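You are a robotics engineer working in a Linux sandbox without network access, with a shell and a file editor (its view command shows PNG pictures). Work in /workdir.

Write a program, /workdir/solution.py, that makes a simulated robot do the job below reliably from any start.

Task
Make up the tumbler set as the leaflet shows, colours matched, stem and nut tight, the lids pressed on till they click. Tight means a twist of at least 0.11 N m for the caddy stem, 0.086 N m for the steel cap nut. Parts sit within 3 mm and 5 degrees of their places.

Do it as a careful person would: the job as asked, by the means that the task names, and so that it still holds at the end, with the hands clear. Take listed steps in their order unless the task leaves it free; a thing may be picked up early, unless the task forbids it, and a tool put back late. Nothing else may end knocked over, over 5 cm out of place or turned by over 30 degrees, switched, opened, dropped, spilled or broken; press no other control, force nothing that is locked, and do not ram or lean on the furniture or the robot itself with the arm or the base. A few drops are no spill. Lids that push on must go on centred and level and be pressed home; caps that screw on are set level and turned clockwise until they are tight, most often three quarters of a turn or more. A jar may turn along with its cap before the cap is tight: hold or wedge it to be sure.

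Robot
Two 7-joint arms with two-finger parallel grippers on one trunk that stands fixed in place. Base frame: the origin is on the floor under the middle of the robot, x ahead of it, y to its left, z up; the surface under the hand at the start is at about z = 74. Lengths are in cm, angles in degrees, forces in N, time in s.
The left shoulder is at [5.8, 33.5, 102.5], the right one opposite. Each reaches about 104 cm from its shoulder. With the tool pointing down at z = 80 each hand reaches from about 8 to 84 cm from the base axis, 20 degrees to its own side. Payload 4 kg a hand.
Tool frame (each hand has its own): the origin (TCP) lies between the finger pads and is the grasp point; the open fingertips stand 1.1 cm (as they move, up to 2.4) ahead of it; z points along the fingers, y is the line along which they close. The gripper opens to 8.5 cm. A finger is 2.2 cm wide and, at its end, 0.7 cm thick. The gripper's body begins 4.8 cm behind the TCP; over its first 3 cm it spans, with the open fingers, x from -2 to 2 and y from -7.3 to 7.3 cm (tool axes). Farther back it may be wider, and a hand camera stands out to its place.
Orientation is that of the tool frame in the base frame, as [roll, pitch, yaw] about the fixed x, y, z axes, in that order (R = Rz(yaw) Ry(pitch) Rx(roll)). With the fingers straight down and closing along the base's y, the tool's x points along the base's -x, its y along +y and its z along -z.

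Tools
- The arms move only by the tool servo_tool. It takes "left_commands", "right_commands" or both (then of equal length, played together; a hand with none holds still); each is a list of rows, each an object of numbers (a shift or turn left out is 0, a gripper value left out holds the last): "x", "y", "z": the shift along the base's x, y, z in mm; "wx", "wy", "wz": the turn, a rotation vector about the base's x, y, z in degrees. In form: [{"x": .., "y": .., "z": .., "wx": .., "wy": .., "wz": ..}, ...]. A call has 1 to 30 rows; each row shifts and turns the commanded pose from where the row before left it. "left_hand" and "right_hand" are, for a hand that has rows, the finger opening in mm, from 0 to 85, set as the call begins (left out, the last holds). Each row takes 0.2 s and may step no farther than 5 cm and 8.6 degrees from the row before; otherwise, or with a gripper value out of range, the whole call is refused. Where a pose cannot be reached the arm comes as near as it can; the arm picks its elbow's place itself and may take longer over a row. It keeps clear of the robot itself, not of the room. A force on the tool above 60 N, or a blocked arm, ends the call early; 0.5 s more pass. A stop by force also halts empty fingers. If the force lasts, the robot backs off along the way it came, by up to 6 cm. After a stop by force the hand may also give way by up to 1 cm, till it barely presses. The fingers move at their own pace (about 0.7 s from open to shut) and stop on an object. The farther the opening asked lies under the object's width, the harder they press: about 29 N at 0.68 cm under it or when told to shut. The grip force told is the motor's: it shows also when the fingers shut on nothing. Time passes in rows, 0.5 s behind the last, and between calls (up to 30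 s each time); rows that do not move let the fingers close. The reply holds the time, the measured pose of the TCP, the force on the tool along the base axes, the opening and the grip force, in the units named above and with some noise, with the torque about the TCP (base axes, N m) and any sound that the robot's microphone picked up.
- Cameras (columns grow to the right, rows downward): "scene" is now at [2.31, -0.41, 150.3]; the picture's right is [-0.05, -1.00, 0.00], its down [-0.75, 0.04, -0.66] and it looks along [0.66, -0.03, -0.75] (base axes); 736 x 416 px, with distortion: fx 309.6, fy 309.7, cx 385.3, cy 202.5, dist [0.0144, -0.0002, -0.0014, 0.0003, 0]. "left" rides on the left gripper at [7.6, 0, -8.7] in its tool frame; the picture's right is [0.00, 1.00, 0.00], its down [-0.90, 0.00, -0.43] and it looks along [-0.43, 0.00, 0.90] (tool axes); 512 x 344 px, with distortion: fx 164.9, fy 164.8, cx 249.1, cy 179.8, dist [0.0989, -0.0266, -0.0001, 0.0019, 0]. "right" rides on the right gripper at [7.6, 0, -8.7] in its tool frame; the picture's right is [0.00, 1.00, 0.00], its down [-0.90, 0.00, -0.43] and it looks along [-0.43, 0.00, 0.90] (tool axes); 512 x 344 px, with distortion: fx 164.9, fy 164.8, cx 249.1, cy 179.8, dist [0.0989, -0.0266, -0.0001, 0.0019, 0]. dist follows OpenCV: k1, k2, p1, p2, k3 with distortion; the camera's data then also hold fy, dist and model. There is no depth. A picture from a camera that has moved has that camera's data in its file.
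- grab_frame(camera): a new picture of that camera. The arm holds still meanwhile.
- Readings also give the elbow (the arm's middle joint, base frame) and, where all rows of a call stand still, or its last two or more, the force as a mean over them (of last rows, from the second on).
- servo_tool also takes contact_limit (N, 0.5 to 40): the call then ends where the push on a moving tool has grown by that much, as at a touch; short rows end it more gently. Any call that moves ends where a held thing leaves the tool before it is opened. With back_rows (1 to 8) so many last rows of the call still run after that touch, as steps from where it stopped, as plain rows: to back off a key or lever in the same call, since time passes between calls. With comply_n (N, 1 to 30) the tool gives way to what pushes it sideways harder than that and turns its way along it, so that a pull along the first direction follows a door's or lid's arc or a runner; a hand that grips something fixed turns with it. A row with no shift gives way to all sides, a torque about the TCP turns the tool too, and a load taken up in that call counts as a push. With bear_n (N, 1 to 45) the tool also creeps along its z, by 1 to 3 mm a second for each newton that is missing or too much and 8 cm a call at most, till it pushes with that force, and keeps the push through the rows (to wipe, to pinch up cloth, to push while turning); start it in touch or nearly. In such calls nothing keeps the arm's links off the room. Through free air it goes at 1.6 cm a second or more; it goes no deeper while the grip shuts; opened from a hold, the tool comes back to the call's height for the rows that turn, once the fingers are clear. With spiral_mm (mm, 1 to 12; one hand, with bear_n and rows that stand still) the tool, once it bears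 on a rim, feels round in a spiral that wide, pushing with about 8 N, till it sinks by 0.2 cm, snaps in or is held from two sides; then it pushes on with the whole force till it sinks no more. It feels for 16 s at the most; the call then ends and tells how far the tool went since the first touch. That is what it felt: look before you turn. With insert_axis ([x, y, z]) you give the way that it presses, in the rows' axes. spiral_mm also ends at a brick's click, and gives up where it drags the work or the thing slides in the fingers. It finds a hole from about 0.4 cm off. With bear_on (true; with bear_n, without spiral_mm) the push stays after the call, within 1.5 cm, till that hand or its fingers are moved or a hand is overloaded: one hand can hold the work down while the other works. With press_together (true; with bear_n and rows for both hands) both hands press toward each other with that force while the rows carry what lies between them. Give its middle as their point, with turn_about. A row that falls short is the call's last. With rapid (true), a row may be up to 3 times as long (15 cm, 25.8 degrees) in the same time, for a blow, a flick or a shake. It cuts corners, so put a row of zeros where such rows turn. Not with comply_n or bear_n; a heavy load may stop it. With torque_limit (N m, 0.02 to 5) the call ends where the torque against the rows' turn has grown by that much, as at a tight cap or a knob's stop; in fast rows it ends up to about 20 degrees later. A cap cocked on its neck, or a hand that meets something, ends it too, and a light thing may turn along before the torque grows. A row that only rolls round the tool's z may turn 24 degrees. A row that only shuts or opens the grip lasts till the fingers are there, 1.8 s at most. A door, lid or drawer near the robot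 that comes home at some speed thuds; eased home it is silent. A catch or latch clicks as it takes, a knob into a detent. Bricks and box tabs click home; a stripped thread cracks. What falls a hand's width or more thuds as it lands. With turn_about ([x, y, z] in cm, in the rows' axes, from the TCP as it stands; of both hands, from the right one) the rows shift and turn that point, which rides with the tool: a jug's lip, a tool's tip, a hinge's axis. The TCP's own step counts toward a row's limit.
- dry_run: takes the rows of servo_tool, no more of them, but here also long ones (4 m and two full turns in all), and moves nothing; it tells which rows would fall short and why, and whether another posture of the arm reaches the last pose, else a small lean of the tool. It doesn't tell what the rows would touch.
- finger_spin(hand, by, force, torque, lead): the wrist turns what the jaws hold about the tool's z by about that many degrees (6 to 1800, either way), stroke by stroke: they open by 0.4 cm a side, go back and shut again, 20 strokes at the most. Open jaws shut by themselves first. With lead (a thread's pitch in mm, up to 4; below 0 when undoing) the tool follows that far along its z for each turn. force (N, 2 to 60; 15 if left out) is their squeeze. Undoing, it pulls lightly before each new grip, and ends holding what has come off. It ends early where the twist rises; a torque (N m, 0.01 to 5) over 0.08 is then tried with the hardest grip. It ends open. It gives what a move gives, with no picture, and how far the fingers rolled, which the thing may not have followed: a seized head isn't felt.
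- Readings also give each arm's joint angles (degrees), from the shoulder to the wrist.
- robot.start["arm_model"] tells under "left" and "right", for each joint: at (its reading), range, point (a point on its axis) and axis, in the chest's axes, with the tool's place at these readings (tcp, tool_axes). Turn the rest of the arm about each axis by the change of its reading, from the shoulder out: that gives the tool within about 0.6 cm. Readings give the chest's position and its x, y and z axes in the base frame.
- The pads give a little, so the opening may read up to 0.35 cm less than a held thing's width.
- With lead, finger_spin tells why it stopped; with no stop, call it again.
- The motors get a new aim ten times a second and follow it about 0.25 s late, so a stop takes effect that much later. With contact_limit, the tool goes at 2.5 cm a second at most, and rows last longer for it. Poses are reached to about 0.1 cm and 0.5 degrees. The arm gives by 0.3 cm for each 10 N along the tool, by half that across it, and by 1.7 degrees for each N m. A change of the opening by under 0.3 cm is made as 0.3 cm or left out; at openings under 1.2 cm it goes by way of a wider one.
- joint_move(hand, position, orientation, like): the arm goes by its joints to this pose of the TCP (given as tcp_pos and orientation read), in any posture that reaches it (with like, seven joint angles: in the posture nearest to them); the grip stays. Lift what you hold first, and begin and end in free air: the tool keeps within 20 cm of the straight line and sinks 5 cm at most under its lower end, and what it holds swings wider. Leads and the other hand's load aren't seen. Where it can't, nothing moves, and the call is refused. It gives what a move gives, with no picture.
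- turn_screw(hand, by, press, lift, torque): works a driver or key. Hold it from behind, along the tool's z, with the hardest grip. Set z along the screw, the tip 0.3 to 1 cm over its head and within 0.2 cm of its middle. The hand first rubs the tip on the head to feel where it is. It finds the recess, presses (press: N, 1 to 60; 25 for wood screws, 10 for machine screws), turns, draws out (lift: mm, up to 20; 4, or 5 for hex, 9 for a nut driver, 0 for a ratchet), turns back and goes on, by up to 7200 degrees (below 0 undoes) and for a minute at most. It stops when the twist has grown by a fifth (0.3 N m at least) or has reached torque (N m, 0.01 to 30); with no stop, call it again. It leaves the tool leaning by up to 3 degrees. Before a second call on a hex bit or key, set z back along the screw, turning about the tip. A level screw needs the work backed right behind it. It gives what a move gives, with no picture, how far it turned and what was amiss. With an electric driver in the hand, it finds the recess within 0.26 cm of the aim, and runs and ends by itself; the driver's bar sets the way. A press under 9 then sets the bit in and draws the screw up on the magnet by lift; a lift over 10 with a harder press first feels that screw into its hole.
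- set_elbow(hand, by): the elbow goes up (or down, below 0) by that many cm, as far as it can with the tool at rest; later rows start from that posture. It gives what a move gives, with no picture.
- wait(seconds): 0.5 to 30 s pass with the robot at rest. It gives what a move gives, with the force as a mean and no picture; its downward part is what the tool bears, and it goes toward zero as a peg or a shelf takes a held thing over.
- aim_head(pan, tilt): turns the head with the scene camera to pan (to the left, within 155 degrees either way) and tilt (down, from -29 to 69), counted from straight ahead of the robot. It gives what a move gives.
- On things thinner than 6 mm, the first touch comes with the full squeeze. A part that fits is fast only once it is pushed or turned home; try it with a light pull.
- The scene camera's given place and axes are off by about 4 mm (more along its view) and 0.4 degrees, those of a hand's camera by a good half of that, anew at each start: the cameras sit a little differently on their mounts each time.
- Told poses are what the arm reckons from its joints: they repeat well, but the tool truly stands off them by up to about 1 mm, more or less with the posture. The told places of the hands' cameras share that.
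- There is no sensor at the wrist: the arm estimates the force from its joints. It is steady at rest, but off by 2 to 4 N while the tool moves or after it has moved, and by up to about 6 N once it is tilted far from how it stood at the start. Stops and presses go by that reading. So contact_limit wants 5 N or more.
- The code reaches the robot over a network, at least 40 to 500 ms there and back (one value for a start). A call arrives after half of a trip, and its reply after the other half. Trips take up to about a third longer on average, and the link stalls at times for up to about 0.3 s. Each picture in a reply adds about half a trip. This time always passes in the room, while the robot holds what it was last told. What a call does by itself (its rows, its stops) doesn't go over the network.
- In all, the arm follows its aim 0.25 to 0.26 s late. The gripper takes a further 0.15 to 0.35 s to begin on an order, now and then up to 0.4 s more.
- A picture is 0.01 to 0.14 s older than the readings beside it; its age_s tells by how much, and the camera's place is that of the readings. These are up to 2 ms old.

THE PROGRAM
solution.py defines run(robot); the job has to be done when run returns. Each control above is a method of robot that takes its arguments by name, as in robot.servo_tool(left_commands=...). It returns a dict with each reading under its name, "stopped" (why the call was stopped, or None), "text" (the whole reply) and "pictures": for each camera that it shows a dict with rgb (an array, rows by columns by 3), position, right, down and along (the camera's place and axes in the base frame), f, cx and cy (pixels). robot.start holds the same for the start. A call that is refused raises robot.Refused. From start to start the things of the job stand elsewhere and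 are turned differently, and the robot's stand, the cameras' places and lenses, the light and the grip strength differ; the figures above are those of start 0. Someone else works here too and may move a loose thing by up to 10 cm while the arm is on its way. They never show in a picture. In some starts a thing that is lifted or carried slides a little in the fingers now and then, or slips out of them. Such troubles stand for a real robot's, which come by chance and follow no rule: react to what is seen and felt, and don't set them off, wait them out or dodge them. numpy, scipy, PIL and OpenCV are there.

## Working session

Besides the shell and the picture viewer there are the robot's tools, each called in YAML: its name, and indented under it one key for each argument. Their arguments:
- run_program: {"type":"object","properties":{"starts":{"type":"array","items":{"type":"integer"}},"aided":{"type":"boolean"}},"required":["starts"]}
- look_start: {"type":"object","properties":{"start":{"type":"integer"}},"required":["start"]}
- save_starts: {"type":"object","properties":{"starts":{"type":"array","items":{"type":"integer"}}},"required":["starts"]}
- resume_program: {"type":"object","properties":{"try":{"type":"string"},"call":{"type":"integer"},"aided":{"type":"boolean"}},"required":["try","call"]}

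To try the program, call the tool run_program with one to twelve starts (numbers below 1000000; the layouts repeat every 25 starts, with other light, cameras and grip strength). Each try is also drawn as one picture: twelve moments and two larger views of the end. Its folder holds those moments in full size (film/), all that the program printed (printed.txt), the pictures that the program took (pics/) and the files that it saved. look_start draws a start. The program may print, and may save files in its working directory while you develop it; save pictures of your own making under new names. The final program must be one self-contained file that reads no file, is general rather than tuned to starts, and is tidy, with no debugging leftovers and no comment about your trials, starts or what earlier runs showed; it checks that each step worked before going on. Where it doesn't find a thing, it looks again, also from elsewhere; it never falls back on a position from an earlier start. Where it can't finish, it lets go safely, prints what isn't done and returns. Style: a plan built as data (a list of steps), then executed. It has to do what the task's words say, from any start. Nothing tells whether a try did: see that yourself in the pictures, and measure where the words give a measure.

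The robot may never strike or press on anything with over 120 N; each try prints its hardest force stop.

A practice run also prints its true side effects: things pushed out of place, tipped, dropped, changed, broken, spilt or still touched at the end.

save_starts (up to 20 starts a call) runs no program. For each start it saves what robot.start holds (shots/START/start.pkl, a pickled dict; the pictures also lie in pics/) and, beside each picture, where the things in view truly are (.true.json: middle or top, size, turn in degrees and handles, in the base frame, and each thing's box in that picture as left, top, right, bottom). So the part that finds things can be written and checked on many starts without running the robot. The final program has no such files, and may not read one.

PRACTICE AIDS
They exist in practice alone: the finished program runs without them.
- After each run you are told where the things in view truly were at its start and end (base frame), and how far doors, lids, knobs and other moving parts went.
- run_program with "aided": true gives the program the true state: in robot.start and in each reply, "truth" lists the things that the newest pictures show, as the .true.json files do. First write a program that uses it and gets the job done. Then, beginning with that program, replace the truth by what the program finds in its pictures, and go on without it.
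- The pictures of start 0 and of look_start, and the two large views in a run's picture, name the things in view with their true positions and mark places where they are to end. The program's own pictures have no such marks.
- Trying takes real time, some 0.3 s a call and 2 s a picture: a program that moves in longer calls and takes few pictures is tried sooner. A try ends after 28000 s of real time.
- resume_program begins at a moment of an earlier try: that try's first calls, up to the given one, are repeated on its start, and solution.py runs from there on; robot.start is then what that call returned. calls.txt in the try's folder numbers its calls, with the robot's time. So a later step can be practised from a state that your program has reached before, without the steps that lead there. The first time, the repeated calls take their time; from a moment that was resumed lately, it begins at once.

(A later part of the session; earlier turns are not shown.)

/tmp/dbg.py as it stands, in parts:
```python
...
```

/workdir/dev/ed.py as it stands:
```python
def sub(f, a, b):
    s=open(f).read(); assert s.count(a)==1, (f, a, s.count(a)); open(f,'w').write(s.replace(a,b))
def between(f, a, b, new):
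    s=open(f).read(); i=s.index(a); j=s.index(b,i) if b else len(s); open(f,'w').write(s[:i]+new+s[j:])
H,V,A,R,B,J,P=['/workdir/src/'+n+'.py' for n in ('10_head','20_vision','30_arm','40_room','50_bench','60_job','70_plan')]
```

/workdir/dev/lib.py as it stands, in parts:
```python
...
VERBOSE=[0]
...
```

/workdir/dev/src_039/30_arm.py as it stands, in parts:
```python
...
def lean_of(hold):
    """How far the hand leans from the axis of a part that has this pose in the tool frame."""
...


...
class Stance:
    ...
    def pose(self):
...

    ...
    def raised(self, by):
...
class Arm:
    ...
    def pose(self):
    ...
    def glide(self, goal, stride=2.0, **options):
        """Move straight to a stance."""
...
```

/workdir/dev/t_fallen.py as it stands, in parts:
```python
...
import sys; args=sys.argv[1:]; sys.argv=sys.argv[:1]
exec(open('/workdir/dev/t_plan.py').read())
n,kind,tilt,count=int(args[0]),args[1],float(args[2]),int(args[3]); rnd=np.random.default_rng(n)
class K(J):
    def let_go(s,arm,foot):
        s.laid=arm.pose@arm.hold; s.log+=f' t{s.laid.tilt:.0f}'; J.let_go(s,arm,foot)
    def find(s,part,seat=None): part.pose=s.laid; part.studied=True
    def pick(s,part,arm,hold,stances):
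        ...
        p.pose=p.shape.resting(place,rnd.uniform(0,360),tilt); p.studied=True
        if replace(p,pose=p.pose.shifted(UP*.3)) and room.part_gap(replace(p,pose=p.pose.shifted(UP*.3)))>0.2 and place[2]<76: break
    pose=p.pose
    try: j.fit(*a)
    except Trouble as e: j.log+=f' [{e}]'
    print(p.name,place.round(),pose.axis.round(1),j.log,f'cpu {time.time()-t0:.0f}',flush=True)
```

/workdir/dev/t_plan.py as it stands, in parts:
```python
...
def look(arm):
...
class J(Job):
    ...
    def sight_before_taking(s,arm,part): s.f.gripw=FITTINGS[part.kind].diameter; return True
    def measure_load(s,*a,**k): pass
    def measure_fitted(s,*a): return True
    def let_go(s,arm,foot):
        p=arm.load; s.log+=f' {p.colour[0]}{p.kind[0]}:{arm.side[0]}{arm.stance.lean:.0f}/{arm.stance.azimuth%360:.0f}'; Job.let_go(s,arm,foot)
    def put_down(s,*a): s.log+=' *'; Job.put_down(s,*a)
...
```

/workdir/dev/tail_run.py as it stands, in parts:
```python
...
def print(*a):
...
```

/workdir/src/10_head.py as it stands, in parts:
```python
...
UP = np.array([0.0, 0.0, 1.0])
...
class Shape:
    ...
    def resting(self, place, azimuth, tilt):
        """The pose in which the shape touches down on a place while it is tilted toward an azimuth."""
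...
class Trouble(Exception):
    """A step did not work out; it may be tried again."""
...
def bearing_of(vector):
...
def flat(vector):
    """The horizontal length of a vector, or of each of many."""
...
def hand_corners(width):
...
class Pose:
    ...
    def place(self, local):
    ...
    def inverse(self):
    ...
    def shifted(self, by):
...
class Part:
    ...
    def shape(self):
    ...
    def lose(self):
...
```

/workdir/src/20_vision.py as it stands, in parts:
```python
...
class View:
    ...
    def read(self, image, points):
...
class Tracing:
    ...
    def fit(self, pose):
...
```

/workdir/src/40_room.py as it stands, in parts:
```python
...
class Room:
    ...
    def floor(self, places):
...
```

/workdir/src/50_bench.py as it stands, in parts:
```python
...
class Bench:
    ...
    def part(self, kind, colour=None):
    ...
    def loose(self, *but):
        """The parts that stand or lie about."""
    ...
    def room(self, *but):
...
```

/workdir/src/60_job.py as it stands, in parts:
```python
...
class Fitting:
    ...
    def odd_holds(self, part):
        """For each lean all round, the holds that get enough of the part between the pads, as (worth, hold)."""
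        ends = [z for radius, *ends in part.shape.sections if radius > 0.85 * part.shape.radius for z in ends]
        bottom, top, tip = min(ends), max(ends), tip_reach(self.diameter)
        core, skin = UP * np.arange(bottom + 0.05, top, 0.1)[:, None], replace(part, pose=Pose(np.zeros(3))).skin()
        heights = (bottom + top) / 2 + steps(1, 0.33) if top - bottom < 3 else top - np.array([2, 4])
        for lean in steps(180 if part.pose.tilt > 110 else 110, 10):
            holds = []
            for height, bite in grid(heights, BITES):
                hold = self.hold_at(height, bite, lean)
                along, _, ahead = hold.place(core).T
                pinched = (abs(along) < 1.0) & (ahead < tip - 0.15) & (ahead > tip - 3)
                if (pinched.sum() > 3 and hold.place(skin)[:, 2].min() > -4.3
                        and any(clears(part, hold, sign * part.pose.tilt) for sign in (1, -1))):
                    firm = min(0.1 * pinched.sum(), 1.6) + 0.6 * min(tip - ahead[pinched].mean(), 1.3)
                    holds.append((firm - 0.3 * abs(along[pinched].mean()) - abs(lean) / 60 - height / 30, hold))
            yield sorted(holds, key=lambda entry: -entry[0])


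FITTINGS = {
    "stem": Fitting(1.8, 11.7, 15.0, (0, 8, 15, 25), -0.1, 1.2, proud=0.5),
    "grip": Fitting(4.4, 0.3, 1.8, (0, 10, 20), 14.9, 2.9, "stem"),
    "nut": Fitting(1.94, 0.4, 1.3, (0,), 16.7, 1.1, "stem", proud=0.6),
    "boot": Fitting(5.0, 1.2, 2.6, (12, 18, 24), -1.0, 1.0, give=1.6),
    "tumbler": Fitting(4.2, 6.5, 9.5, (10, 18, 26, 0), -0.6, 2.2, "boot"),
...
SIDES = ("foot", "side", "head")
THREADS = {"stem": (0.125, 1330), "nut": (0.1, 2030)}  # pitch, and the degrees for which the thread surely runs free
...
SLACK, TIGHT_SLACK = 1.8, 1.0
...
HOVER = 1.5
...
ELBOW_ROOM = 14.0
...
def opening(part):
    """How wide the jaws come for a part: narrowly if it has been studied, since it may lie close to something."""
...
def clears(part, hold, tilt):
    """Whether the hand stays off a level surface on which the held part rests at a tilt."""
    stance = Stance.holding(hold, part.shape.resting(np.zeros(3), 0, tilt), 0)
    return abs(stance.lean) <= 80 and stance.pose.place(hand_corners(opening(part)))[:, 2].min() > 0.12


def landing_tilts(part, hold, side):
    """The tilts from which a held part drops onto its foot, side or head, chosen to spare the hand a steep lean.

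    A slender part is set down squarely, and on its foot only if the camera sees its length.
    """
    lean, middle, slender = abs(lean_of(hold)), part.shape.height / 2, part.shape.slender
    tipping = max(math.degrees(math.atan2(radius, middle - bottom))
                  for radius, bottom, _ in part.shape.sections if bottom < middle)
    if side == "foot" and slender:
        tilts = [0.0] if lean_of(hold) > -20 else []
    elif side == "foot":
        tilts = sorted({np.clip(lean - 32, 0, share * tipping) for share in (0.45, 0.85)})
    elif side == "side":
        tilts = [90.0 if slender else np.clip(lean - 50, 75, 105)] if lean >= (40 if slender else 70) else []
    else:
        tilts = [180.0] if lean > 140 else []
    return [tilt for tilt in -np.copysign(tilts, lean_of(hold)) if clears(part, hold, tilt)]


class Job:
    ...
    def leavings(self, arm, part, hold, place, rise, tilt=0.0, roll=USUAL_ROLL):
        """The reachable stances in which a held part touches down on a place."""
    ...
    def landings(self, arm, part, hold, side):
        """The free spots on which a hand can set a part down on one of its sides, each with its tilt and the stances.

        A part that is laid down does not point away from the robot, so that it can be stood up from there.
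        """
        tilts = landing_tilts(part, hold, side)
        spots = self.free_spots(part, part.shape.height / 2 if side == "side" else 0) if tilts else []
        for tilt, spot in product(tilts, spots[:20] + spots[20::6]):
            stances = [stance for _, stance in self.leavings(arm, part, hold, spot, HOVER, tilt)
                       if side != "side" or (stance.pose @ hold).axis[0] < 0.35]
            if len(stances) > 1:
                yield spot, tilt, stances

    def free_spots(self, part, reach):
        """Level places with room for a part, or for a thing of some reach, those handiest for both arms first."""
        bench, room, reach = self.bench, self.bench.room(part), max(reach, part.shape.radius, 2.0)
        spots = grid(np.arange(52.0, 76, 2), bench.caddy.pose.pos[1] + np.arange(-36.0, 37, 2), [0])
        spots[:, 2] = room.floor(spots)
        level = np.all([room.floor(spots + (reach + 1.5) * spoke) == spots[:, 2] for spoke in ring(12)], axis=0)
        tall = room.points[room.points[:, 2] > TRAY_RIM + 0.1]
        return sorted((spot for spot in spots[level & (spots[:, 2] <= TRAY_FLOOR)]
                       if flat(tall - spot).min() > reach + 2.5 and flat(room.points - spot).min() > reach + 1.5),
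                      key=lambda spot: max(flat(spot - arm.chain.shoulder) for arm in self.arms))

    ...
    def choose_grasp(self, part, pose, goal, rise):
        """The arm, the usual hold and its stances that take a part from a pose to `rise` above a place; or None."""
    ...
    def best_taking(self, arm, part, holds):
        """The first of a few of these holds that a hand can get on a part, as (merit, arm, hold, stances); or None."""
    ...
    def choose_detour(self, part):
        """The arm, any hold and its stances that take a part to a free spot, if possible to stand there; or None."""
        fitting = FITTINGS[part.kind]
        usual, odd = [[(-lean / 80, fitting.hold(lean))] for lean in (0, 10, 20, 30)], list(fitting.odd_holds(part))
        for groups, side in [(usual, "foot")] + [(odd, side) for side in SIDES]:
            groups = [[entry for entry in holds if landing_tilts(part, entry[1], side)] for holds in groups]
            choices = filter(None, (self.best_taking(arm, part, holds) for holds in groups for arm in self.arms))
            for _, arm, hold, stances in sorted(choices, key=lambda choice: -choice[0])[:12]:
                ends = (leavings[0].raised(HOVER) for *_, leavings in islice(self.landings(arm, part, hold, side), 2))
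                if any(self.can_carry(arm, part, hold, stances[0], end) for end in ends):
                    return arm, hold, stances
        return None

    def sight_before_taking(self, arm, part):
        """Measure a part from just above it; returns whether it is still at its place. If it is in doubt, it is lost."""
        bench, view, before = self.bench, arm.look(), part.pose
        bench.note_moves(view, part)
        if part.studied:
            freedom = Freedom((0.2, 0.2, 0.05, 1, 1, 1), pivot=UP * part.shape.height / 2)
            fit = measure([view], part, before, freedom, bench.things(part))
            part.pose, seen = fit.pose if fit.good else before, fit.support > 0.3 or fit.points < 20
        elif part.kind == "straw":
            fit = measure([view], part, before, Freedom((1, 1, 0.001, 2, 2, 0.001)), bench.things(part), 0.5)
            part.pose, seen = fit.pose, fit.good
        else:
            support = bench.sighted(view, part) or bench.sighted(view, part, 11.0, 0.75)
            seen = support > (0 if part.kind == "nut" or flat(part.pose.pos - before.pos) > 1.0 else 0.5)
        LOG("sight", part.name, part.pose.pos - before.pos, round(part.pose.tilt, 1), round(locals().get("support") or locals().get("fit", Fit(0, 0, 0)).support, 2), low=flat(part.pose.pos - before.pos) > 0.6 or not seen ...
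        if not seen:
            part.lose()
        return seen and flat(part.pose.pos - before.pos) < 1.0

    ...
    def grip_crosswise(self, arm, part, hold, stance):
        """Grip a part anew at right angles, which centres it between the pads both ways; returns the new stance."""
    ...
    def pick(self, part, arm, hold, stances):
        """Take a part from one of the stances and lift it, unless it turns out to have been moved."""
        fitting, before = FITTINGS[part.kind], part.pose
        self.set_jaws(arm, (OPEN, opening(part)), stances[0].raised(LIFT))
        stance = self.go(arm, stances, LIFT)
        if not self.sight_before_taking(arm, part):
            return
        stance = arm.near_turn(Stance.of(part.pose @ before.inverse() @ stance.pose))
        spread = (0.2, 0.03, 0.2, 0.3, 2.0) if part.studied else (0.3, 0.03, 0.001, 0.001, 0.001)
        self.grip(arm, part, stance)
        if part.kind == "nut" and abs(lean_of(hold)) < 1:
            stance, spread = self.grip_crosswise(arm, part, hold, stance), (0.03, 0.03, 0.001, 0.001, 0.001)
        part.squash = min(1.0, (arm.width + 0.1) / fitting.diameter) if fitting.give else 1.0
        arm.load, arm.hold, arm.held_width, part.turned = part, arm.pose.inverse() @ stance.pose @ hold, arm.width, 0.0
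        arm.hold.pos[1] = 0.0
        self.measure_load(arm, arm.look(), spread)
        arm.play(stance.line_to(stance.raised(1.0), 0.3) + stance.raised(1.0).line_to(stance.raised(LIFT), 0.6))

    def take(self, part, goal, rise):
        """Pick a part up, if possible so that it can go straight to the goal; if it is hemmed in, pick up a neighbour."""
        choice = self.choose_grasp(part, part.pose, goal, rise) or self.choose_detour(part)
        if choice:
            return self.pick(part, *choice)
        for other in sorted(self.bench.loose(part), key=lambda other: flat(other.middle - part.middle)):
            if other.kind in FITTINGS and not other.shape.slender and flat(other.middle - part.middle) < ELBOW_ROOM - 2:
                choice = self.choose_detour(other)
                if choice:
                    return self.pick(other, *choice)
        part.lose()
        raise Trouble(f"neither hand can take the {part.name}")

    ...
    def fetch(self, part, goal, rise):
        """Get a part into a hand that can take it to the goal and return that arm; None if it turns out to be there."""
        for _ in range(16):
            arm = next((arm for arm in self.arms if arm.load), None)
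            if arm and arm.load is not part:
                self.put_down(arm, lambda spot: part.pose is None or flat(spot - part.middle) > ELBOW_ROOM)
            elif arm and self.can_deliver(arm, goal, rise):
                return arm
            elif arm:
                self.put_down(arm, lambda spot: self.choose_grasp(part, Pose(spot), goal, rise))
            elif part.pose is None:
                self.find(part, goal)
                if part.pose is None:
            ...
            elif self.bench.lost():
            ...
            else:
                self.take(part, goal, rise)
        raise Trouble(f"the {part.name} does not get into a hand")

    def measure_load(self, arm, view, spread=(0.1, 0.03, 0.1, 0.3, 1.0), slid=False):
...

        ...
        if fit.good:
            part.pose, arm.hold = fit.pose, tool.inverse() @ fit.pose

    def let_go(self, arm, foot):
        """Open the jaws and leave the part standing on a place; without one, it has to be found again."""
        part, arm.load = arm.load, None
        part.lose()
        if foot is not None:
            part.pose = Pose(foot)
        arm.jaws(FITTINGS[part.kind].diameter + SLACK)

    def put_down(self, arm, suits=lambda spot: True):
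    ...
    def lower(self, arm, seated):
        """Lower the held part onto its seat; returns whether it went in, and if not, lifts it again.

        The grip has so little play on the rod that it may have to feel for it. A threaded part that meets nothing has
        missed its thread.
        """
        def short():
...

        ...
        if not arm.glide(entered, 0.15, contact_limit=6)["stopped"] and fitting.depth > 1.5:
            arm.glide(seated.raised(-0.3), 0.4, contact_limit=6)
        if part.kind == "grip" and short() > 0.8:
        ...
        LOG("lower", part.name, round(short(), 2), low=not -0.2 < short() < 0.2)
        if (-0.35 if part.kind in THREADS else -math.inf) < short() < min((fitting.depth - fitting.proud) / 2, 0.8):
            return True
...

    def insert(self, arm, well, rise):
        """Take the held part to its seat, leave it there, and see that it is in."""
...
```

```bash
cd /workdir && cat > /tmp/e4.py <<'E'
import sys; sys.path.insert(0,'/workdir/dev')
from ed import *
sub(J,'''    return abs(stance.lean) <= 80 and stance.pose.place(hand_corners(opening(part)))[:, 2].min() > 0.12
''','''    return abs(stance.lean) <= 80 and stance.pose.place(hand_corners(FITTINGS[part.kind].diameter))[:, 2].min() > 0.08
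''')
sub(J,'''        if part.kind == "nut" and abs(lean_of(hold)) < 1:
            stance, spread = self.grip_crosswise(arm, part, hold, stance), (0.03, 0.03, 0.001, 0.001, 0.001)
''','''        if part.kind == "nut" and abs(lean_of(hold)) < 1:
            jaws, stance = stance.pose.rot[:, 1], self.grip_crosswise(arm, part, hold, stance)
            spread = (0.03 + 0.3 * abs(jaws @ stance.pose.rot[:, 1]), 0.03, 0.001, 0.001, 0.001)
''')
sub(J,'''        self.measure_load(arm, arm.look(), spread)
''','''        fit = self.measure_load(arm, arm.look(), spread, slid=part.studied)
        if part.studied and fit.support < 0.28 and fit.points >= 40:
            self.let_go(arm, None, opening(part))
            raise Trouble(f"the {part.name} is not between the pads as it should be")
''')
sub(J,'''            part.pose, arm.hold = fit.pose, tool.inverse() @ fit.pose

    def let_go(self, arm, foot):
''','''            part.pose, arm.hold = fit.pose, tool.inverse() @ fit.pose
        return fit

    def let_go(self, arm, foot, width=None):
''')
sub(J,'''            part.pose = Pose(foot)
        arm.jaws(FITTINGS[part.kind].diameter + SLACK)
''','''            part.pose = Pose(foot)
        arm.jaws(width or opening(part))
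''')
sub(J,'''        The grip has so little play on the rod that it may have to feel for it. A threaded part that meets nothing has
        missed its thread.
''','''        The grip has so little play on the rod that it may have to feel for it. A part that meets nothing has missed.
''')
sub(J,'arm.glide(seated.raised(-0.3), 0.4, contact_limit=6)','arm.glide(seated.raised(-0.4), 0.4, contact_limit=6)')
sub(J,'if (-0.35 if part.kind in THREADS else -math.inf) < short() <','if -0.3 < short() <')
E
python /tmp/e4.py
sed -i 's/    def measure_load(s,\*a,\*\*k): pass/    def measure_load(s,*a,**k): return Fit(None,1,100)/; s/def let_go(s,arm,foot):/def let_go(s,arm,foot,width=None):/' dev/t_plan.py dev/t_fallen.py
python - <<'E'
s=open('/workdir/dev/t_plan.py').read()
s=s.replace("    def measure_fitted(s,*a): return True\n","    def measure_fitted(s,*a): return True\n    def lower(s,arm,seated): arm.glide(seated); return True\n")
open('/workdir/dev/t_plan.py','w').write(s)
E
export OMP_NUM_THREADS=1; (timeout 500 python dev/t_fallen.py 1 nut 180 5 > /tmp/a.txt 2>&1;timeout 300 python dev/t_fallen.py 2 nut 90 4 >> /tmp/a.txt 2>&1 ) & (timeout 280 python dev/t_fallen.py 3 stem 90 6 > /tmp/b.txt 2>&1; timeout 280 python dev/t_fallen.py 5 tumbler 90 6 >> /tmp/b.txt 2>&1); wait; cat /tmp/a.txt /tmp/b.txt | cut -c1-330
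```

```text
nut [62. 31. 75.] [ 0.  0. -1.]  pick l L20b-0/202 lam-160 h-1.1 * t105 sn:l-55/270 [neither hand can take the nut] cpu 6
nut [70. -7. 74.] [-0. -0. -1.]  pick r L20b-0/198 lam-160 h-1.1 * t105 sn:r-55/110 pick r L-5b-0/110 lam-110 h0.6 * t41 sn:r-69/90 pick l L-21b0/270 lam20 h3.0 * t0 sn:l20/150 pick r L-0b-0/180 lam-0 h2.8 t0 sn:r0/100 cpu 12
nut [ 60. -26.  75.] [-0.  0. -1.]  pick r L20b-0/205 lam-160 h-1.1 * t105 sn:r-55/110 pick r L-5b-0/110 lam-110 h0.6 * t41 sn:r-69/90 pick l L-21b0/270 lam20 h3.0 * t0 sn:l20/150 pick r L-0b-0/180 lam-0 h2.8 t0 sn:r0/100 cpu 12
nut [ 56. -24.  75.] [ 0. -0. -1.]  pick r L20b0/209 lam-160 h-1.1 * t105 sn:r-55/110 pick r L-5b-0/110 lam-110 h0.6 * t41 sn:r-69/90 pick l L-21b0/270 lam20 h3.0 * t0 sn:l20/150 pick r L-0b-0/180 lam-0 h2.8 t0 sn:r0/100 cpu 12
nut [ 62. -28.  75.] [-0. -0. -1.]  pick r L20b0/194 lam-160 h-1.1 * t105 sn:r-55/110 pick r L-5b-0/110 lam-110 h0.6 * t41 sn:r-69/90 pick l L-21b0/270 lam20 h3.0 * t0 sn:l20/150 pick r L-0b-0/180 lam-0 h2.8 t0 sn:r-0/100 cpu 12
nut [ 56. -18.  75.] [ 0.4 -0.9  0. ]  pick r L-10b-10/113 lam80 h0.2 * t75 sn:r5/90 pick r L-5b0/90 lam70 h1.8 * t22 sn:r48/120 pick r L-0b-0/90 lam-0 h2.8 t0 sn:r-0/170 cpu 10
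nut [60.  8. 74.] [-0.9  0.5  0. ]  pick l L10b-0/152 lam-80 h1.2 * t41 sn:l-39/20 pick r L-11b0/200 lam30 h3.0 * t0 sn:r30/120 pick r L-0b-0/120 lam-0 h2.8 t0 sn:r-0/40 cpu 11
nut [ 59. -26.  75.] [-0.6  0.8  0. ]  pick r L20b-0/125 lam-70 h1.5 * t38 sn:r-32/110 pick l L-18b0/290 lam20 h3.0 * t0 sn:l20/120 pick r L-0b-0/120 lam-0 h2.8 t0 sn:r0/30 cpu 9
nut [62. 24. 75.] [ 0.2 -1.   0. ]  pick l L-20b-0/279 lam-110 h0.6 * t41 sn:l-69/20 pick r L-11b0/200 lam30 h3.0 * t0 sn:r30/120 pick r L-0b-0/120 lam-0 h2.8 t0 sn:r-0/40 cpu 11
stem [ 58. -30.  75.] [-0.5 -0.8  0. ]  pick r L-20b0/58 lam70 h11.7 * t0 ws:r70/150 pick l L15b-0/160 lam15 h14.3 t0 ws:l15/140 cpu 6
stem [ 70. -25.  75.] [ 1.  -0.2  0. ]  pick r L-50b-0/290 lam-50 h2.4 * t18 bg:r-32/90 pick r L10b-0/170 lam10 h3.0 * t0 tl:r10/190 [neither hand can take the stem] cpu 12
stem [69. 19. 75.] [0.9 0.3 0. ]  pick l L-0b-0/200 lam-0 h8.7 * t0 tt:l-0/190 pick l L-10b0/199 lam80 h11.3 * [there is no place to set the stem down] cpu 6
stem [ 58. -30.  75.] [0.3 0.9 0. ]  pick r L-20b0/250 lam70 h11.7 * t0 ws:r70/150 pick l L15b-0/160 lam15 h14.3 t0 ws:l15/140 cpu 6
stem [66. 10. 74.] [-1.  -0.1  0. ]  pick l L-10b-10/8 lam80 h11.4 * t0 ws:l80/220 pick l L15b-0/160 lam15 h14.3 t0 ws:l15/140 cpu 6
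stem [72.  3. 74.] [-0. -1.  0.]  pick r L-20b0/88 lam70 h11.7 * t0 ws:r70/150 pick l L15b-0/160 lam15 h14.3 t0 ws:l15/140 cpu 5
orange tumbler [ 71. -32.  75.] [-0.4 -0.9  0. ]  pick r L-50b0/65 lam40 h6.2 * t8 ot:r32/230 pick r L18b-0/210 lam18 h8.9 t0 ot:r18/210 cpu 8
teal tumbler [ 71. -35.  75.] [-0.3 -1.   0. ]  pick r L-10b0/75 lam80 h5.7 * t20 tt:r60/160 pick l L18b-0/160 lam18 h8.9 t0 tt:l18/150 cpu 17
teal tumbler [57. 20. 75.] [-0.4  0.9  0. ]  pick l L-60b0/294 lam30 h9.0 t0 tt:l30/130 cpu 2
purple tumbler [ 55. -35.  75.] [ 0.9 -0.4  0. ]  pick r L-30b0/156 lam60 h6.0 * t11 pt:r49/190 pick l L18b-0/60 lam18 h8.9 t0 pt:l18/60 cpu 7
teal tumbler [59. 29. 75.] [-0.9 -0.3  0. ]  pick r L40b-0/200 lam-50 h6.1 * t11 tt:r-39/100 pick l L18b-0/160 lam18 h8.9 t0 tt:l18/150 cpu 6
purple tumbler [ 65. -29.  75.] [-0.4 -0.9  0. ]  pick r L-50b0/69 lam40 h6.2 * t8 pt:r32/230 pick l L18b-0/60 lam18 h8.9 t0 pt:l18/60 cpu 14
```

```bash
cd /workdir && python - <<'E'
s=open('dev/t_fallen.py').read()
s=s.replace("s.log+=f' t{s.laid.tilt:.0f}'; J.let_go","s.log+=f' t{s.laid.tilt:.0f}'; p=arm.load; m=s.laid.place(UP*p.shape.height/2); m[2]=s.bench.room(p).floor(m[None])[0]; t=s.laid.tilt; s.laid=p.shape.resting(m,bearing_of(s.laid.axis),0 if t<62 else 90 if t<120 else 180); J.let_go")
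s=s.replace("    pose=p.pose\n","    pose=p.pose\n    if len(args)>4 and k!=int(args[4]): continue\n    VERBOSE[0]=len(args)>4\n")
open('dev/t_fallen.py','w').write(s)
E
cat >> /tmp/dbg.py <<'E'
E
export OMP_NUM_THREADS=1; python dev/t_fallen.py 3 stem 90 6 2 2>&1 | cut -c1-250 | tail -20;  python dev/t_fallen.py 1 nut 180 2 | cut -c1-300
```

```text
route left [[42, 52, 104, -135, 0, 0], [66, 27, 92, -152, 0, 0], [68, 24, 87, -160, 0, 0]]
grip teal tumbler left [  68.     24.4    83.31 -160.     -0.     -0.  ] 4.2 0.0
route left [[68, 24, 87, -160, 0, 0], [68, 13, 87, -171, 0, 0], [70, 9, 84, -170, 0, 0]]
put down teal tumbler [70.    8.63 74.  ] 0 [  70.      8.63   82.71 -170.     -0.      0.  ]
route left [[70, 9, 86, -170, 0, 0], [69, 16, 88, -154, -2, 0], [71, 20, 81, -161, -10, 0]]
grip stem left [  70.93   19.72   77.41 -160.53  -10.      0.  ] 1.8 0.0
stem [69. 19. 75.] [0.9 0.3 0. ]  pick l L-0b-0/200 lam-0 h8.7 * t0 tt:l-0/190 pick l L-10b0/199 lam80 h11.3 * [there is no place to set the stem down] cpu 6
nut [62. 31. 75.] [ 0.  0. -1.]  pick l L20b-0/202 lam-160 h-1.1 * t105 sn:l-55/270 pick r L-20b0/90 lam70 h1.5 * t38 sn:r32/200 pick r L-0b-0/180 lam-0 h2.8 t0 sn:r-0/100 cpu 11
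nut [70. -7. 74.] [-0. -0. -1.]  pick r L20b-0/198 lam-160 h-1.1 * t105 sn:r-55/110 pick l L-20b0/290 lam70 h1.5 * t38 sn:l32/150 pick r L-0b-0/180 lam-0 h2.8 t0 sn:r0/110 cpu 10
```

```bash
cd /workdir && cat > /tmp/e5.py <<'E'
import sys; sys.path.insert(0,'/workdir/dev')
from ed import *
sub(J,'return abs(stance.lean) <= 80 and','return abs(stance.lean) < 75 and')
sub(J,'lean_of(hold) > -20 else','lean_of(hold) > -25 else')
sub(J,'if lean >= (40 if slender else 70) else []','if lean > (35 if slender else 65) else []')
sub(J,'if lean > 140 else []','if lean > 145 else []')
sub(J,'    return [tilt for tilt in -np.copysign(tilts, lean_of(hold)) if clears(part, hold, tilt)]\n','    return [-math.copysign(tilt, lean_of(hold)) for tilt in tilts]\n')
sub(J,'''            stances = [stance for _, stance in self.leavings(arm, part, hold, spot, HOVER, tilt)
''','''            stances = [stance for _, stance in self.leavings(arm, part, hold, spot + 0.3 * UP, HOVER, tilt)
''')
sub(J,'''            groups = [[entry for entry in holds if landing_tilts(part, entry[1], side)] for holds in groups]
''','''            groups = [[(worth, hold) for worth, hold in holds
                       if any(clears(part, hold, tilt) for tilt in landing_tilts(part, hold, side))] for holds in groups]
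''')
E
python /tmp/e5.py
export OMP_NUM_THREADS=1; (timeout 280 python dev/t_fallen.py 1 stem 90 10 > /tmp/a.txt 2>&1;timeout 280 python dev/t_fallen.py 2 straw 90 8 >> /tmp/a.txt 2>&1 ) & (timeout 200 python dev/t_fallen.py 3 stem 90 8 > /tmp/b.txt 2>&1; timeout 180 python dev/t_fallen.py 5 boot 180 4 >> /tmp/b.txt 2>&1; timeout 180 python dev/t_fallen.py 6 lid 180 4 >> /tmp/b.txt 2>&1); wait; cat /tmp/a.txt /tmp/b.txt | cut -c1-250
```

```text
stem [62. 31. 75.] [0.6 0.8 0. ]  pick l L-20b-10/232 lam70 h11.9 * t0 ws:l70/200 pick r L-0b-0/180 lam-0 h14.1 t0 ws:r-0/190 cpu 7
stem [ 60. -26.  75.] [-0.8  0.6  0. ]  pick l L-20b0/325 lam70 h11.7 * t0 ws:l70/200 pick r L-0b-0/180 lam-0 h14.1 t0 ws:r-0/190 cpu 6
stem [68.  7. 74.] [ 0.9 -0.5  0. ]  [neither hand can take the stem] cpu 2
stem [67. 10. 74.] [-0.9  0.4  0. ]  pick l L-20b0/335 lam70 h11.7 * t0 ws:l70/200 pick r L-0b-0/180 lam-0 h14.1 t0 ws:r-0/190 cpu 7
stem [60. 11. 74.] [-1.   0.3  0. ]  pick l L-20b0/344 lam70 h11.8 * t0 ws:l70/200 pick r L-0b-0/180 lam-0 h14.1 t0 ws:r-0/190 cpu 7
stem [68.  6. 74.] [ 0.9 -0.5  0. ]  [neither hand can take the stem] cpu 1
stem [ 61. -21.  75.] [0.7 0.7 0. ]  pick r L-20b-10/228 lam70 h11.9 * t0 ws:r70/250 pick r L-0b-0/180 lam-0 h14.1 t0 ws:r0/190 cpu 6
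stem [65. 13. 74.] [-1.  -0.1  0. ]  pick l L-0b-0/180 lam-0 h3.3 * t0 gb:l-0/320 pick l L-0b-0/270 lam-0 h3.3 * t0 pb:l-0/140 pick r L-30b0/8 lam60 h14.1 * t0 ws:r60/160 pick r L-0b-0/180 lam-0 h14.1 t0 ws:r-0/190 cpu 17
stem [ 63. -25.  75.] [ 1.  -0.3  0. ]  pick r L-20b0/163 lam70 h11.8 * t0 ws:r70/250 pick r L-0b-0/180 lam-0 h14.1 t0 ws:r-0/190 cpu 6
stem [70. 30. 75.] [1.  0.1 0. ]  pick l L-0b-0/200 lam-0 h8.7 * t0 tt:l-0/190 pick l L10b-0/190 lam10 h8.9 * t0 gt:l10/140 pick l L10b-0/200 lam10 h8.9 * t0 ot:l10/160 pick l L-0b-0/210 lam-0 h3.3 * t0 gb:l0/180 pick l L-0b-0/180 lam-0 h3.3 * t0 gb:
straw [56. 18. 75.] [0.8 0.5 0. ]  pick l L-30b0/213 lam60 h13.2 * t0 ss:l60/210 pick l L20b-0/160 lam20 h13.7 t0 ss:l20/150 cpu 8
straw [ 63. -28.  75.] [-0.9  0.4  0. ]  pick l L-30b0/336 lam60 h13.2 * t0 ss:l60/210 pick r L20b-0/290 lam20 h13.7 t0 ss:r20/280 cpu 16
straw [66. 21. 75.] [-0.6 -0.8  0. ]  pick r L-30b0/52 lam60 h13.2 * t0 ss:r60/160 pick r L20b-0/210 lam20 h13.7 t0 ss:r20/210 cpu 8
straw [64. 19. 75.] [-1.  0.  0.]  pick r L-30b0/359 lam60 h13.2 * t0 ss:r60/160 pick r L20b-0/210 lam20 h13.7 t0 ss:r20/210 cpu 8
straw [ 52. -36.  75.] [-0.3 -1.   0. ]  pick r L-30b0/73 lam60 h13.2 * t0 ss:r60/160 pick l L20b-0/80 lam20 h13.7 t0 ss:l20/80 cpu 8
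   FAKE: limit left [ 12.  57.  51.  74. -61. 118. -19.]
straw [60. 24. 75.] [ 0.5 -0.9  0. ]  pick l L-20b0/121 lam70 h13.8 * t0 ss:l70/110 pick r L20b-0/210 lam20 h13.7 t0 ss:r20/210 cpu 9
straw [73.  3. 74.] [ 0.1 -1.   0. ]  pick r L-40b0/96 lam50 h14.4 t0 ss:r50/290 cpu 4
straw [ 59. -25.  75.] [0.5 0.9 0. ]  pick r L-30b0/242 lam60 h13.2 * t0 ss:r60/160 pick r L20b-0/290 lam20 h13.7 t0 ss:r20/280 cpu 17
stem [ 58. -30.  75.] [-0.5 -0.8  0. ]  pick r L-20b0/58 lam70 h11.7 * t0 ws:r70/150 pick l L15b-0/160 lam15 h14.3 t0 ws:l15/140 cpu 6
stem [ 70. -25.  75.] [ 1.  -0.2  0. ]  pick r L-50b-0/290 lam-50 h2.4 * t18 bg:r-32/90 pick r L10b-0/170 lam10 h3.0 * t0 tl:r10/180 [neither hand can take the stem] cpu 12
stem [69. 19. 75.] [0.9 0.3 0. ]  pick l L-0b-0/200 lam-0 h8.7 * t0 tt:l-0/190 pick l L-0b-0/290 lam-0 h3.3 * t0 gb:l-0/290 pick l L-0b-0/290 lam-0 h3.3 * t0 gb:l-0/290 pick l L-0b-0/290 lam-0 h3.3 * t0 gb:l-0/290 pick l L-0b-0/290 lam-0 h3.3 * t0 gb
stem [ 58. -30.  75.] [0.3 0.9 0. ]  pick r L-20b0/250 lam70 h11.7 * t0 ws:r70/150 pick l L15b-0/160 lam15 h14.3 t0 ws:l15/140 cpu 6
stem [66. 10. 74.] [-1.  -0.1  0. ]  pick r L-20b-10/8 lam70 h11.9 * t0 ws:r70/150 pick l L15b-0/160 lam15 h14.3 t0 ws:l15/140 cpu 6
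stem [72.  3. 74.] [-0. -1.  0.]  pick r L-20b0/88 lam70 h11.7 * t0 ws:r70/150 pick l L15b-0/160 lam15 h14.3 t0 ws:l15/140 cpu 5
stem [ 62. -25.  75.] [-0.9  0.3  0. ]  pick r L-20b0/340 lam70 h11.7 * t0 ws:r70/150 pick l L15b-0/160 lam15 h14.3 t0 ws:l15/140 cpu 6
stem [ 64. -34.  75.] [ 0.5 -0.9  0. ]  pick r L-20b0/121 lam70 h11.7 * t0 ws:r70/150 pick l L15b-0/160 lam15 h14.3 t0 ws:l15/140 cpu 6
orange boot [ 71. -32.  75.] [-0. -0. -1.]  pick r L30b0/195 lam-150 h-0.1 * t100 ob:r-50/80 pick l L-40b0/260 lam50 h1.8 * t18 ob:l32/200 pick r L24b-0/180 lam24 h3.5 t0 ob:r24/200 cpu 12
teal boot [ 71. -35.  75.] [-0. -0. -1.]  pick r L30b0/195 lam-150 h-0.1 * t100 tb:r-50/80 pick l L-40b0/260 lam50 h1.8 * t18 tb:l32/200 pick l L24b-0/160 lam24 h3.5 t0 tb:l24/150 cpu 11
teal boot [57. 20. 75.] [-0.  0. -1.]  pick l L-60b-0/264 lam120 h0.2 * t75 tb:l45/50 pick l L-60b10/50 lam30 h3.6 t0 tb:l30/80 cpu 11
purple boot [ 55. -35.  75.] [ 0. -0. -1.]  pick r L-50b-0/126 lam130 h0.1 * t80 pb:r50/260 pick l L-40b0/260 lam50 h1.8 * t18 pb:l32/200 pick l L24b-0/40 lam24 h3.5 t0 pb:l24/60 cpu 12
   FAKE: limit left [ 18.  76.  52.  51. -60. 118.  -9.]
green lid [74.  7. 74.] [-0. -0. -1.]  pick l L-60b-0/273 lam120 h-0.4 * t73 gl:l47/30 pick l L-60b10/30 lam30 h3.1 * t0 gl:l30/200 pick r L8b-0/180 lam8 h3.0 t0 gl:r8/340 cpu 15
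   FAKE: limit left [ -24.   55.  -64.  103. -118.  -52.  183.]
orange lid [57. 10. 74.] [ 0.  0. -1.]  pick l L40b-0/84 lam-140 h-0.8 * t73 ol:l-67/230 pick l L-60b10/50 lam30 h3.1 * t0 ol:l30/200 pick r L8b-0/200 lam8 h3.0 t0 ol:r8/200 cpu 13
orange lid [ 70. -37.  75.] [ 0. -0. -1.]  pick r L-60b-0/62 lam120 h-0.4 * t73 ol:r47/190 pick l L-30b0/190 lam60 h1.6 * t28 ol:l32/200 pick r L8b-0/180 lam8 h3.0 t0 ol:r8/190 cpu 29
   FAKE: limit left [ 18.  76.  51.  51. -60. 118.  -9.]
purple lid [70. 17. 75.] [ 0.  0. -1.]  pick l L-60b0/287 lam120 h-0.4 * t73 pl:l47/30 pick l L-60b10/30 lam30 h3.1 * t0 pl:l30/200 pick l L8b-0/20 lam8 h3.0 t0 pl:l8/70 cpu 12
```

```bash
cd /workdir && cat > /tmp/e6.py <<'E'
import sys; sys.path.insert(0,'/workdir/dev')
from ed import *
sub(J,"if top - bottom < 3 else top - np.array([2, 4])","if top - bottom < 3 else np.arange(top - 2, bottom + 3, -2.5)")
sub(J,"np.arange(-36.0, 37, 2)","np.arange(-44.0, 45, 2)")
between(J,'    def take(self','        part.lose()\n        raise Trouble(f"neither hand','''    def take(self, part, goal, rise, shifted):
        """Pick a part up, if possible so that it can go straight to the goal.

        If it is hemmed in, pick up a neighbour that is not among those `shifted` already.
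        """
        choice = self.choose_grasp(part, part.pose, goal, rise) or self.choose_detour(part)
        if choice:
            return self.pick(part, *choice)
        for other in sorted(self.bench.loose(part, *shifted), key=lambda other: flat(other.middle - part.middle)):
            if other.kind in FITTINGS and not other.shape.slender and flat(other.middle - part.middle) < ELBOW_ROOM - 2:
                choice = self.choose_detour(other)
                if choice:
                    return self.pick(other, *choice)
''')
sub(J,'''        for _ in range(16):
            arm = next((arm for arm in self.arms if arm.load), None)
            if arm and arm.load is not part:
''','''        shifted = []
        for _ in range(20):
            arm = next((arm for arm in self.arms if arm.load), None)
            if arm and arm.load is not part:
                shifted.append(arm.load)
''')
sub(J,"self.take(part, goal, rise)\n","self.take(part, goal, rise, shifted)\n")
E
python /tmp/e6.py
export OMP_NUM_THREADS=1; (timeout 500 python dev/t_fallen.py 1 stem 90 14 > /tmp/a.txt 2>&1 ) & (timeout 300 python dev/t_fallen.py 3 stem 90 8 > /tmp/b.txt 2>&1; timeout 250 python dev/t_fallen.py 7 tumbler 90 10 >> /tmp/b.txt 2>&1); wait; cat /tmp/a.txt /tmp/b.txt | cut -c1-250
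```

```text
stem [62. 31. 75.] [0.6 0.8 0. ]  pick l L-0b-0/310 lam-0 h3.3 * t0 ob:l-0/200 pick l L-0b-0/160 lam-0 h3.3 * t0 gb:l-0/270 pick l L-0b-0/200 lam-0 h8.7 * t0 tt:l-0/190 pick l L-20b-10/232 lam70 h8.9 * t0 ws:l70/200 pick r L-0b-0/180 lam-0 h14.1 t0 w
stem [ 60. -26.  75.] [-0.8  0.6  0. ]  pick r L-20b0/325 lam70 h8.7 * t0 ws:r70/270 pick r L-0b-0/180 lam-0 h14.1 t0 ws:r0/190 cpu 6
stem [68.  7. 74.] [ 0.9 -0.5  0. ]  [neither hand can take the stem] cpu 2
stem [67. 10. 74.] [-0.9  0.4  0. ]  pick l L-30b0/335 lam60 h6.6 * t0 ws:l60/200 pick r L-0b-0/180 lam-0 h14.1 t0 ws:r-0/190 cpu 6
stem [60. 11. 74.] [-1.   0.3  0. ]  pick l L-20b0/344 lam70 h11.3 * t0 ws:l70/200 pick r L-0b-0/180 lam-0 h14.1 t0 ws:r-0/190 cpu 7
stem [68.  6. 74.] [ 0.9 -0.5  0. ]  [neither hand can take the stem] cpu 2
stem [ 61. -21.  75.] [0.7 0.7 0. ]  pick r L-20b-10/228 lam70 h8.9 * t0 ws:r70/270 pick r L-0b-0/180 lam-0 h14.1 t0 ws:r0/190 cpu 5
stem [65. 13. 74.] [-1.  -0.1  0. ]  pick r L-20b0/8 lam70 h13.7 * t0 ws:r70/250 pick r L-0b-0/180 lam-0 h14.1 t0 ws:r0/190 cpu 7
stem [ 63. -25.  75.] [ 1.  -0.3  0. ]  pick r L-20b0/163 lam70 h8.7 * t0 ws:r70/270 pick r L-0b-0/180 lam-0 h14.1 t0 ws:r0/190 cpu 7
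stem [70. 30. 75.] [1.  0.1 0. ]  pick l L-0b-0/200 lam-0 h8.7 * t0 tt:l-0/190 pick l L-0b-0/230 lam-0 h8.7 * t0 gt:l-0/210 pick l L10b-0/200 lam10 h8.9 * t0 ot:l10/140 pick l L-0b-0/210 lam-0 h3.3 * t0 gb:l0/270 [neither hand can take the stem] cpu 
stem [ 59. -34.  75.] [0.9 0.5 0. ]  pick r L-0b-0/150 lam-0 h2.5 * t0 bg:r-0/180 pick r L-0b-0/160 lam-0 h2.8 * t0 pl:r-0/120 [neither hand can take the stem] cpu 10
stem [73. -4. 74.] [ 0.5 -0.9  0. ]  pick r L-20b-10/121 lam70 h8.9 * t0 ws:r70/270 pick r L-0b-0/180 lam-0 h14.1 t0 ws:r-0/190 cpu 6
stem [ 58. -32.  75.] [-0.6 -0.8  0. ]  pick r L-30b0/50 lam60 h6.6 * t0 ws:r60/140 pick r L-0b-0/180 lam-0 h14.1 t0 ws:r0/190 cpu 6
stem [72.  0. 74.] [-0.3  0.9  0. ]  pick l L-20b0/289 lam70 h8.7 * t0 ws:l70/200 pick r L-0b-0/180 lam-0 h14.1 t0 ws:r-0/190 cpu 6
stem [ 58. -30.  75.] [-0.5 -0.8  0. ]  pick r L-20b0/58 lam70 h8.7 * t0 ws:r70/260 pick l L15b-0/160 lam15 h14.3 t0 ws:l15/140 cpu 6
stem [ 70. -25.  75.] [ 1.  -0.2  0. ]  pick r L-50b-0/290 lam-50 h2.4 * t18 bg:r-32/90 pick r L10b-0/170 lam10 h3.0 * t0 tl:r10/180 [neither hand can take the stem] cpu 12
stem [69. 19. 75.] [0.9 0.3 0. ]  pick l L-0b-0/200 lam-0 h8.7 * t0 tt:l-0/190 pick l L-0b-0/290 lam-0 h3.3 * t0 gb:l-0/290 pick l L10b-0/200 lam10 h8.9 * t0 ot:l10/200 pick l L-20b10/199 lam70 h8.9 * t0 ws:l70/190 pick r L-0b-0/180 lam-0 h14.1 t0 ws
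stem [ 58. -30.  75.] [0.3 0.9 0. ]  pick r L-20b0/250 lam70 h8.7 * t0 ws:r70/260 pick l L15b-0/160 lam15 h14.3 t0 ws:l15/140 cpu 6
stem [66. 10. 74.] [-1.  -0.1  0. ]  pick r L-20b0/8 lam70 h8.7 * t0 ws:r70/260 pick l L15b-0/160 lam15 h14.3 t0 ws:l15/140 cpu 5
stem [72.  3. 74.] [-0. -1.  0.]  pick r L-20b0/88 lam70 h8.7 * t0 ws:r70/260 pick l L15b-0/160 lam15 h14.3 t0 ws:l15/140 cpu 5
stem [ 62. -25.  75.] [-0.9  0.3  0. ]  pick r L-20b0/340 lam70 h8.7 * t0 ws:r70/260 pick l L15b-0/160 lam15 h14.3 t0 ws:l15/140 cpu 5
stem [ 64. -34.  75.] [ 0.5 -0.9  0. ]  pick r L-30b0/121 lam60 h6.6 * t0 ws:r60/140 pick l L15b-0/160 lam15 h14.3 t0 ws:l15/140 cpu 5
teal tumbler [57. 15. 75.] [1. 0. 0.]  pick l L-20b0/182 lam70 h5.3 * t11 tt:l59/200 pick l L18b-0/150 lam18 h8.9 t0 tt:l18/140 cpu 6
orange tumbler [70.  9. 75.] [-1.   0.2  0. ]  pick r L-60b0/348 lam30 h9.0 [the right hand did not get through: out of reach] cpu 1
teal tumbler [61. 18. 75.] [-0.7 -0.7  0. ]  pick l L-60b0/47 lam30 h9.0 t0 tt:l30/100 cpu 2
green tumbler [ 73. -32.  75.] [-0.5 -0.9  0. ]  pick r L-60b0/62 lam30 h9.0 t0 gt:r30/310 cpu 3
purple tumbler [71. -0. 74.] [0.7 0.7 0. ]  pick l L-10b10/227 lam80 h5.2 * t20 pt:l60/200 pick l L26b-0/80 lam26 h9.0 t0 pt:l26/80 cpu 7
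green tumbler [ 63. -36.  75.] [0.4 0.9 0. ]  pick r L30b-0/69 lam-60 h8.2 * t11 gt:r-49/120 pick r L18b-0/300 lam18 h8.9 t0 gt:r18/300 cpu 8
teal tumbler [ 63. -34.  75.] [ 0.7 -0.7  0. ]  pick r L-20b0/138 lam70 h5.3 * t11 tt:r59/150 pick l L18b-0/150 lam18 h8.9 t0 tt:l18/140 cpu 18
teal tumbler [ 58. -44.  75.] [0.7 0.7 0. ]  pick r L-0b-0/44 lam-90 h5.0 * t11 tt:r-79/310 pick r L26b-0/140 lam26 h9.0 t0 tt:r26/170 cpu 8
green tumbler [ 72. -46.  75.] [ 0. -1.  0.]  pick r L-10b0/91 lam80 h5.2 * t20 gt:r60/150 pick r L18b-0/310 lam18 h8.9 t0 gt:r18/300 cpu 11
teal tumbler [ 69. -46.  75.] [-0.7 -0.7  0. ]  pick r L-60b0/46 lam30 h9.0 t0 tt:r30/170 cpu 4
```

```bash
cd /workdir && cat > /tmp/d1.py <<'E'
import sys; sys.argv=['x','1','stem','90','3','2']
src=open('/workdir/dev/t_fallen.py').read().replace("    try: j.fit(*a)\n    except Trouble as e: j.log+=f' [{e}]'\n","    VERBOSE[0]=0\n")
exec(src)
f_=FITTINGS['stem']
for holds in f_.odd_holds(p):
    if not holds: continue
    lam=lean_of(holds[0][1]); out=[]
    for side in SIDES[:2]:
        hs=[(w,h) for w,h in holds if any(clears(p,h,t) for t in landing_tilts(p,h,side))]
        for arm in j.arms:
            c=j.best_taking(arm,p,hs)
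            out.append((side,arm.side,len(hs),c and (round(c[0],1),len(list(islice(j.landings(arm,p,c[2],side),2))))))
    print(round(lam),len(holds),out)
E
export OMP_NUM_THREADS=1; python /tmp/d1.py | cut -c1-200
```

```text
stem [68.  7. 74.] [ 0.9 -0.5  0. ]  cpu 0
-110 12 [('foot', 'left', 0, None), ('foot', 'right', 0, None), ('side', 'left', 12, (np.float64(2.3), 0)), ('side', 'right', 12, (np.float64(1.7), 0))]
-100 8 [('foot', 'left', 0, None), ('foot', 'right', 0, None), ('side', 'left', 8, (np.float64(2.7), 0)), ('side', 'right', 8, (np.float64(1.8), 0))]
-90 8 [('foot', 'left', 0, None), ('foot', 'right', 0, None), ('side', 'left', 8, (np.float64(2.6), 0)), ('side', 'right', 8, (np.float64(2.1), 0))]
-80 8 [('foot', 'left', 0, None), ('foot', 'right', 0, None), ('side', 'left', 8, None), ('side', 'right', 8, None)]
-70 12 [('foot', 'left', 0, None), ('foot', 'right', 0, None), ('side', 'left', 12, None), ('side', 'right', 12, None)]
-60 8 [('foot', 'left', 0, None), ('foot', 'right', 0, None), ('side', 'left', 8, None), ('side', 'right', 8, None)]
-50 6 [('foot', 'left', 0, None), ('foot', 'right', 0, None), ('side', 'left', 6, None), ('side', 'right', 6, None)]
30 2 [('foot', 'left', 2, None), ('foot', 'right', 2, None), ('side', 'left', 0, None), ('side', 'right', 0, None)]
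40 4 [('foot', 'left', 4, None), ('foot', 'right', 4, None), ('side', 'left', 4, None), ('side', 'right', 4, None)]
50 6 [('foot', 'left', 6, None), ('foot', 'right', 6, None), ('side', 'left', 6, None), ('side', 'right', 6, None)]
60 8 [('foot', 'left', 8, None), ('foot', 'right', 8, None), ('side', 'left', 8, None), ('side', 'right', 8, None)]
70 12 [('foot', 'left', 9, None), ('foot', 'right', 9, None), ('side', 'left', 12, None), ('side', 'right', 12, None)]
80 8 [('foot', 'left', 0, None), ('foot', 'right', 0, None), ('side', 'left', 8, None), ('side', 'right', 8, None)]
90 8 [('foot', 'left', 0, None), ('foot', 'right', 0, None), ('side', 'left', 8, None), ('side', 'right', 8, (np.float64(2.3), 0))]
100 8 [('foot', 'left', 0, None), ('foot', 'right', 0, None), ('side', 'left', 8, (np.float64(2.9), 0)), ('side', 'right', 8, (np.float64(2.0), 0))]
110 12 [('foot', 'left', 0, None), ('foot', 'right', 0, None), ('side', 'left', 12, (np.float64(2.5), 0)), ('side', 'right', 12, (np.float64(2.0), 0))]
```

```bash
cd /workdir && export OMP_NUM_THREADS=1; python dev/t_fallen.py 7 tumbler 90 2 1 2>&1 | cut -c1-250 | tail; cat dev/fake.py
```

```text
route right [[42, -52, 104, 135, 0, 0], [63, 2, 96, -1, -60, 0], [65, 10, 81, -12, -60, 0]]
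orange tumbler [70.  9. 75.] [-1.   0.2  0. ]  pick r L-60b0/348 lam30 h9.0 [the right hand did not get through: out of reach] cpu 1
"""Kinematic stand-in for planner tests (dev only)."""
import sys; sys.path.insert(0,'/workdir/dev')
from lib import *
class Refused(Exception): pass
class Fake:
    Refused=Refused
    def __init__(s,n):
        s.start=pickle.load(open(f'/workdir/shots/{n}/start.pkl','rb')); s.clock=0; s.calls=0
        s.C={h:Chain(s.start,h) for h in ('left','right')}; s.q={h:np.array(s.start[h+'_joint angles']) for h in s.C}
        s.aim={h:s.C[h].forward(s.q[h])[0] for h in s.C}; s.w={h:8.5 for h in s.C}
    def elbow(s,h,q):
        C=s.C[h]; link=Pose(np.zeros(3))
        for p,r in list(zip(C.points,turn(C.axes*(q-C.rest)[:,None])))[:3]: link=link@Pose(p-r@p,r)
        return link.place(C.points[3])
    def reply(s):
        r=dict(stopped=None,text='',clock=s.clock); s.calls+=1
        for h in s.C:
            t=s.C[h].forward(s.q[h])[0]
            r.update({h+'_tcp_pos':t.pos,h+'_orientation':Rotation.from_matrix(t.rot).as_euler('xyz',degrees=True),h+'_joint angles':s.q[h],h+'_width':s.w[h],h+'_elbow':s.elbow(h,s.q[h]),h+'_force':np.zeros(3)})
        return r
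    def ik(s,h,g):
        C=s.C[h]; q=s.q[h]
        for _ in range(3):
            t,_,J=C.forward(q); m=np.r_[(g.pos-t.pos)/100,Rotation.from_matrix(g.rot@t.rot.T).as_rotvec()]
            q=q+np.degrees(J.T@np.linalg.solve(J@J.T+1e-5*np.eye(6),m))
        if np.any(q<C.limits[:,0]-.5) or np.any(q>C.limits[:,1]+.5): s.bad=getattr(s,'bad',0)+1; s.bad==1 and print('   FAKE: limit',h,q.round())
        s.q[h]=q
    def servo_tool(s,**k):
        for h in s.C:
            if h+'_hand' in k: s.w[h]=k[h+'_hand']/10
            for r in k.get(h+'_commands',[]):
                d=np.array([r.get(a,0) for a in 'xyz'])/10; w=np.array([r.get('w'+a,0) for a in 'xyz'])
                if np.linalg.norm(d)>5 or np.linalg.norm(w)>8.6: raise Refused(f'row too long {d} {w}')
                s.aim[h]=Pose(s.aim[h].pos+d,turn(w)@s.aim[h].rot); s.clock+=.2
                if d.any() or w.any(): s.ik(h,s.aim[h])
        s.clock+=.9; return s.reply()
    def set_elbow(s,hand,by):
        C=s.C[hand]; goal=s.elbow(hand,s.q[hand])[2]+by
        for _ in range(80):
            q=s.q[hand]; n=np.linalg.svd(C.forward(q)[2])[2][-1]*2; z=s.elbow(hand,q)[2]
            c=min((q+n,q-n),key=lambda x:abs(s.elbow(hand,x)[2]-goal))
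            if abs(s.elbow(hand,c)[2]-goal)>=abs(z-goal) or np.any(c<C.limits[:,0]) or np.any(c>C.limits[:,1]): break
            s.q[hand]=c; s.ik(hand,s.aim[hand])
        s.clock+=2; return s.reply()
    def grab_frame(s,camera): return dict(pictures={camera:s.scene})
    def joint_move(s,hand,position,orientation,like):
        s.q[hand]=np.array(like,float); s.aim[hand]=Pose(np.array(position),Rotation.from_euler('xyz',orientation,degrees=True).as_matrix()); s.ik(hand,s.aim[hand]); s.ik(hand,s.aim[hand]); return s.reply()
```

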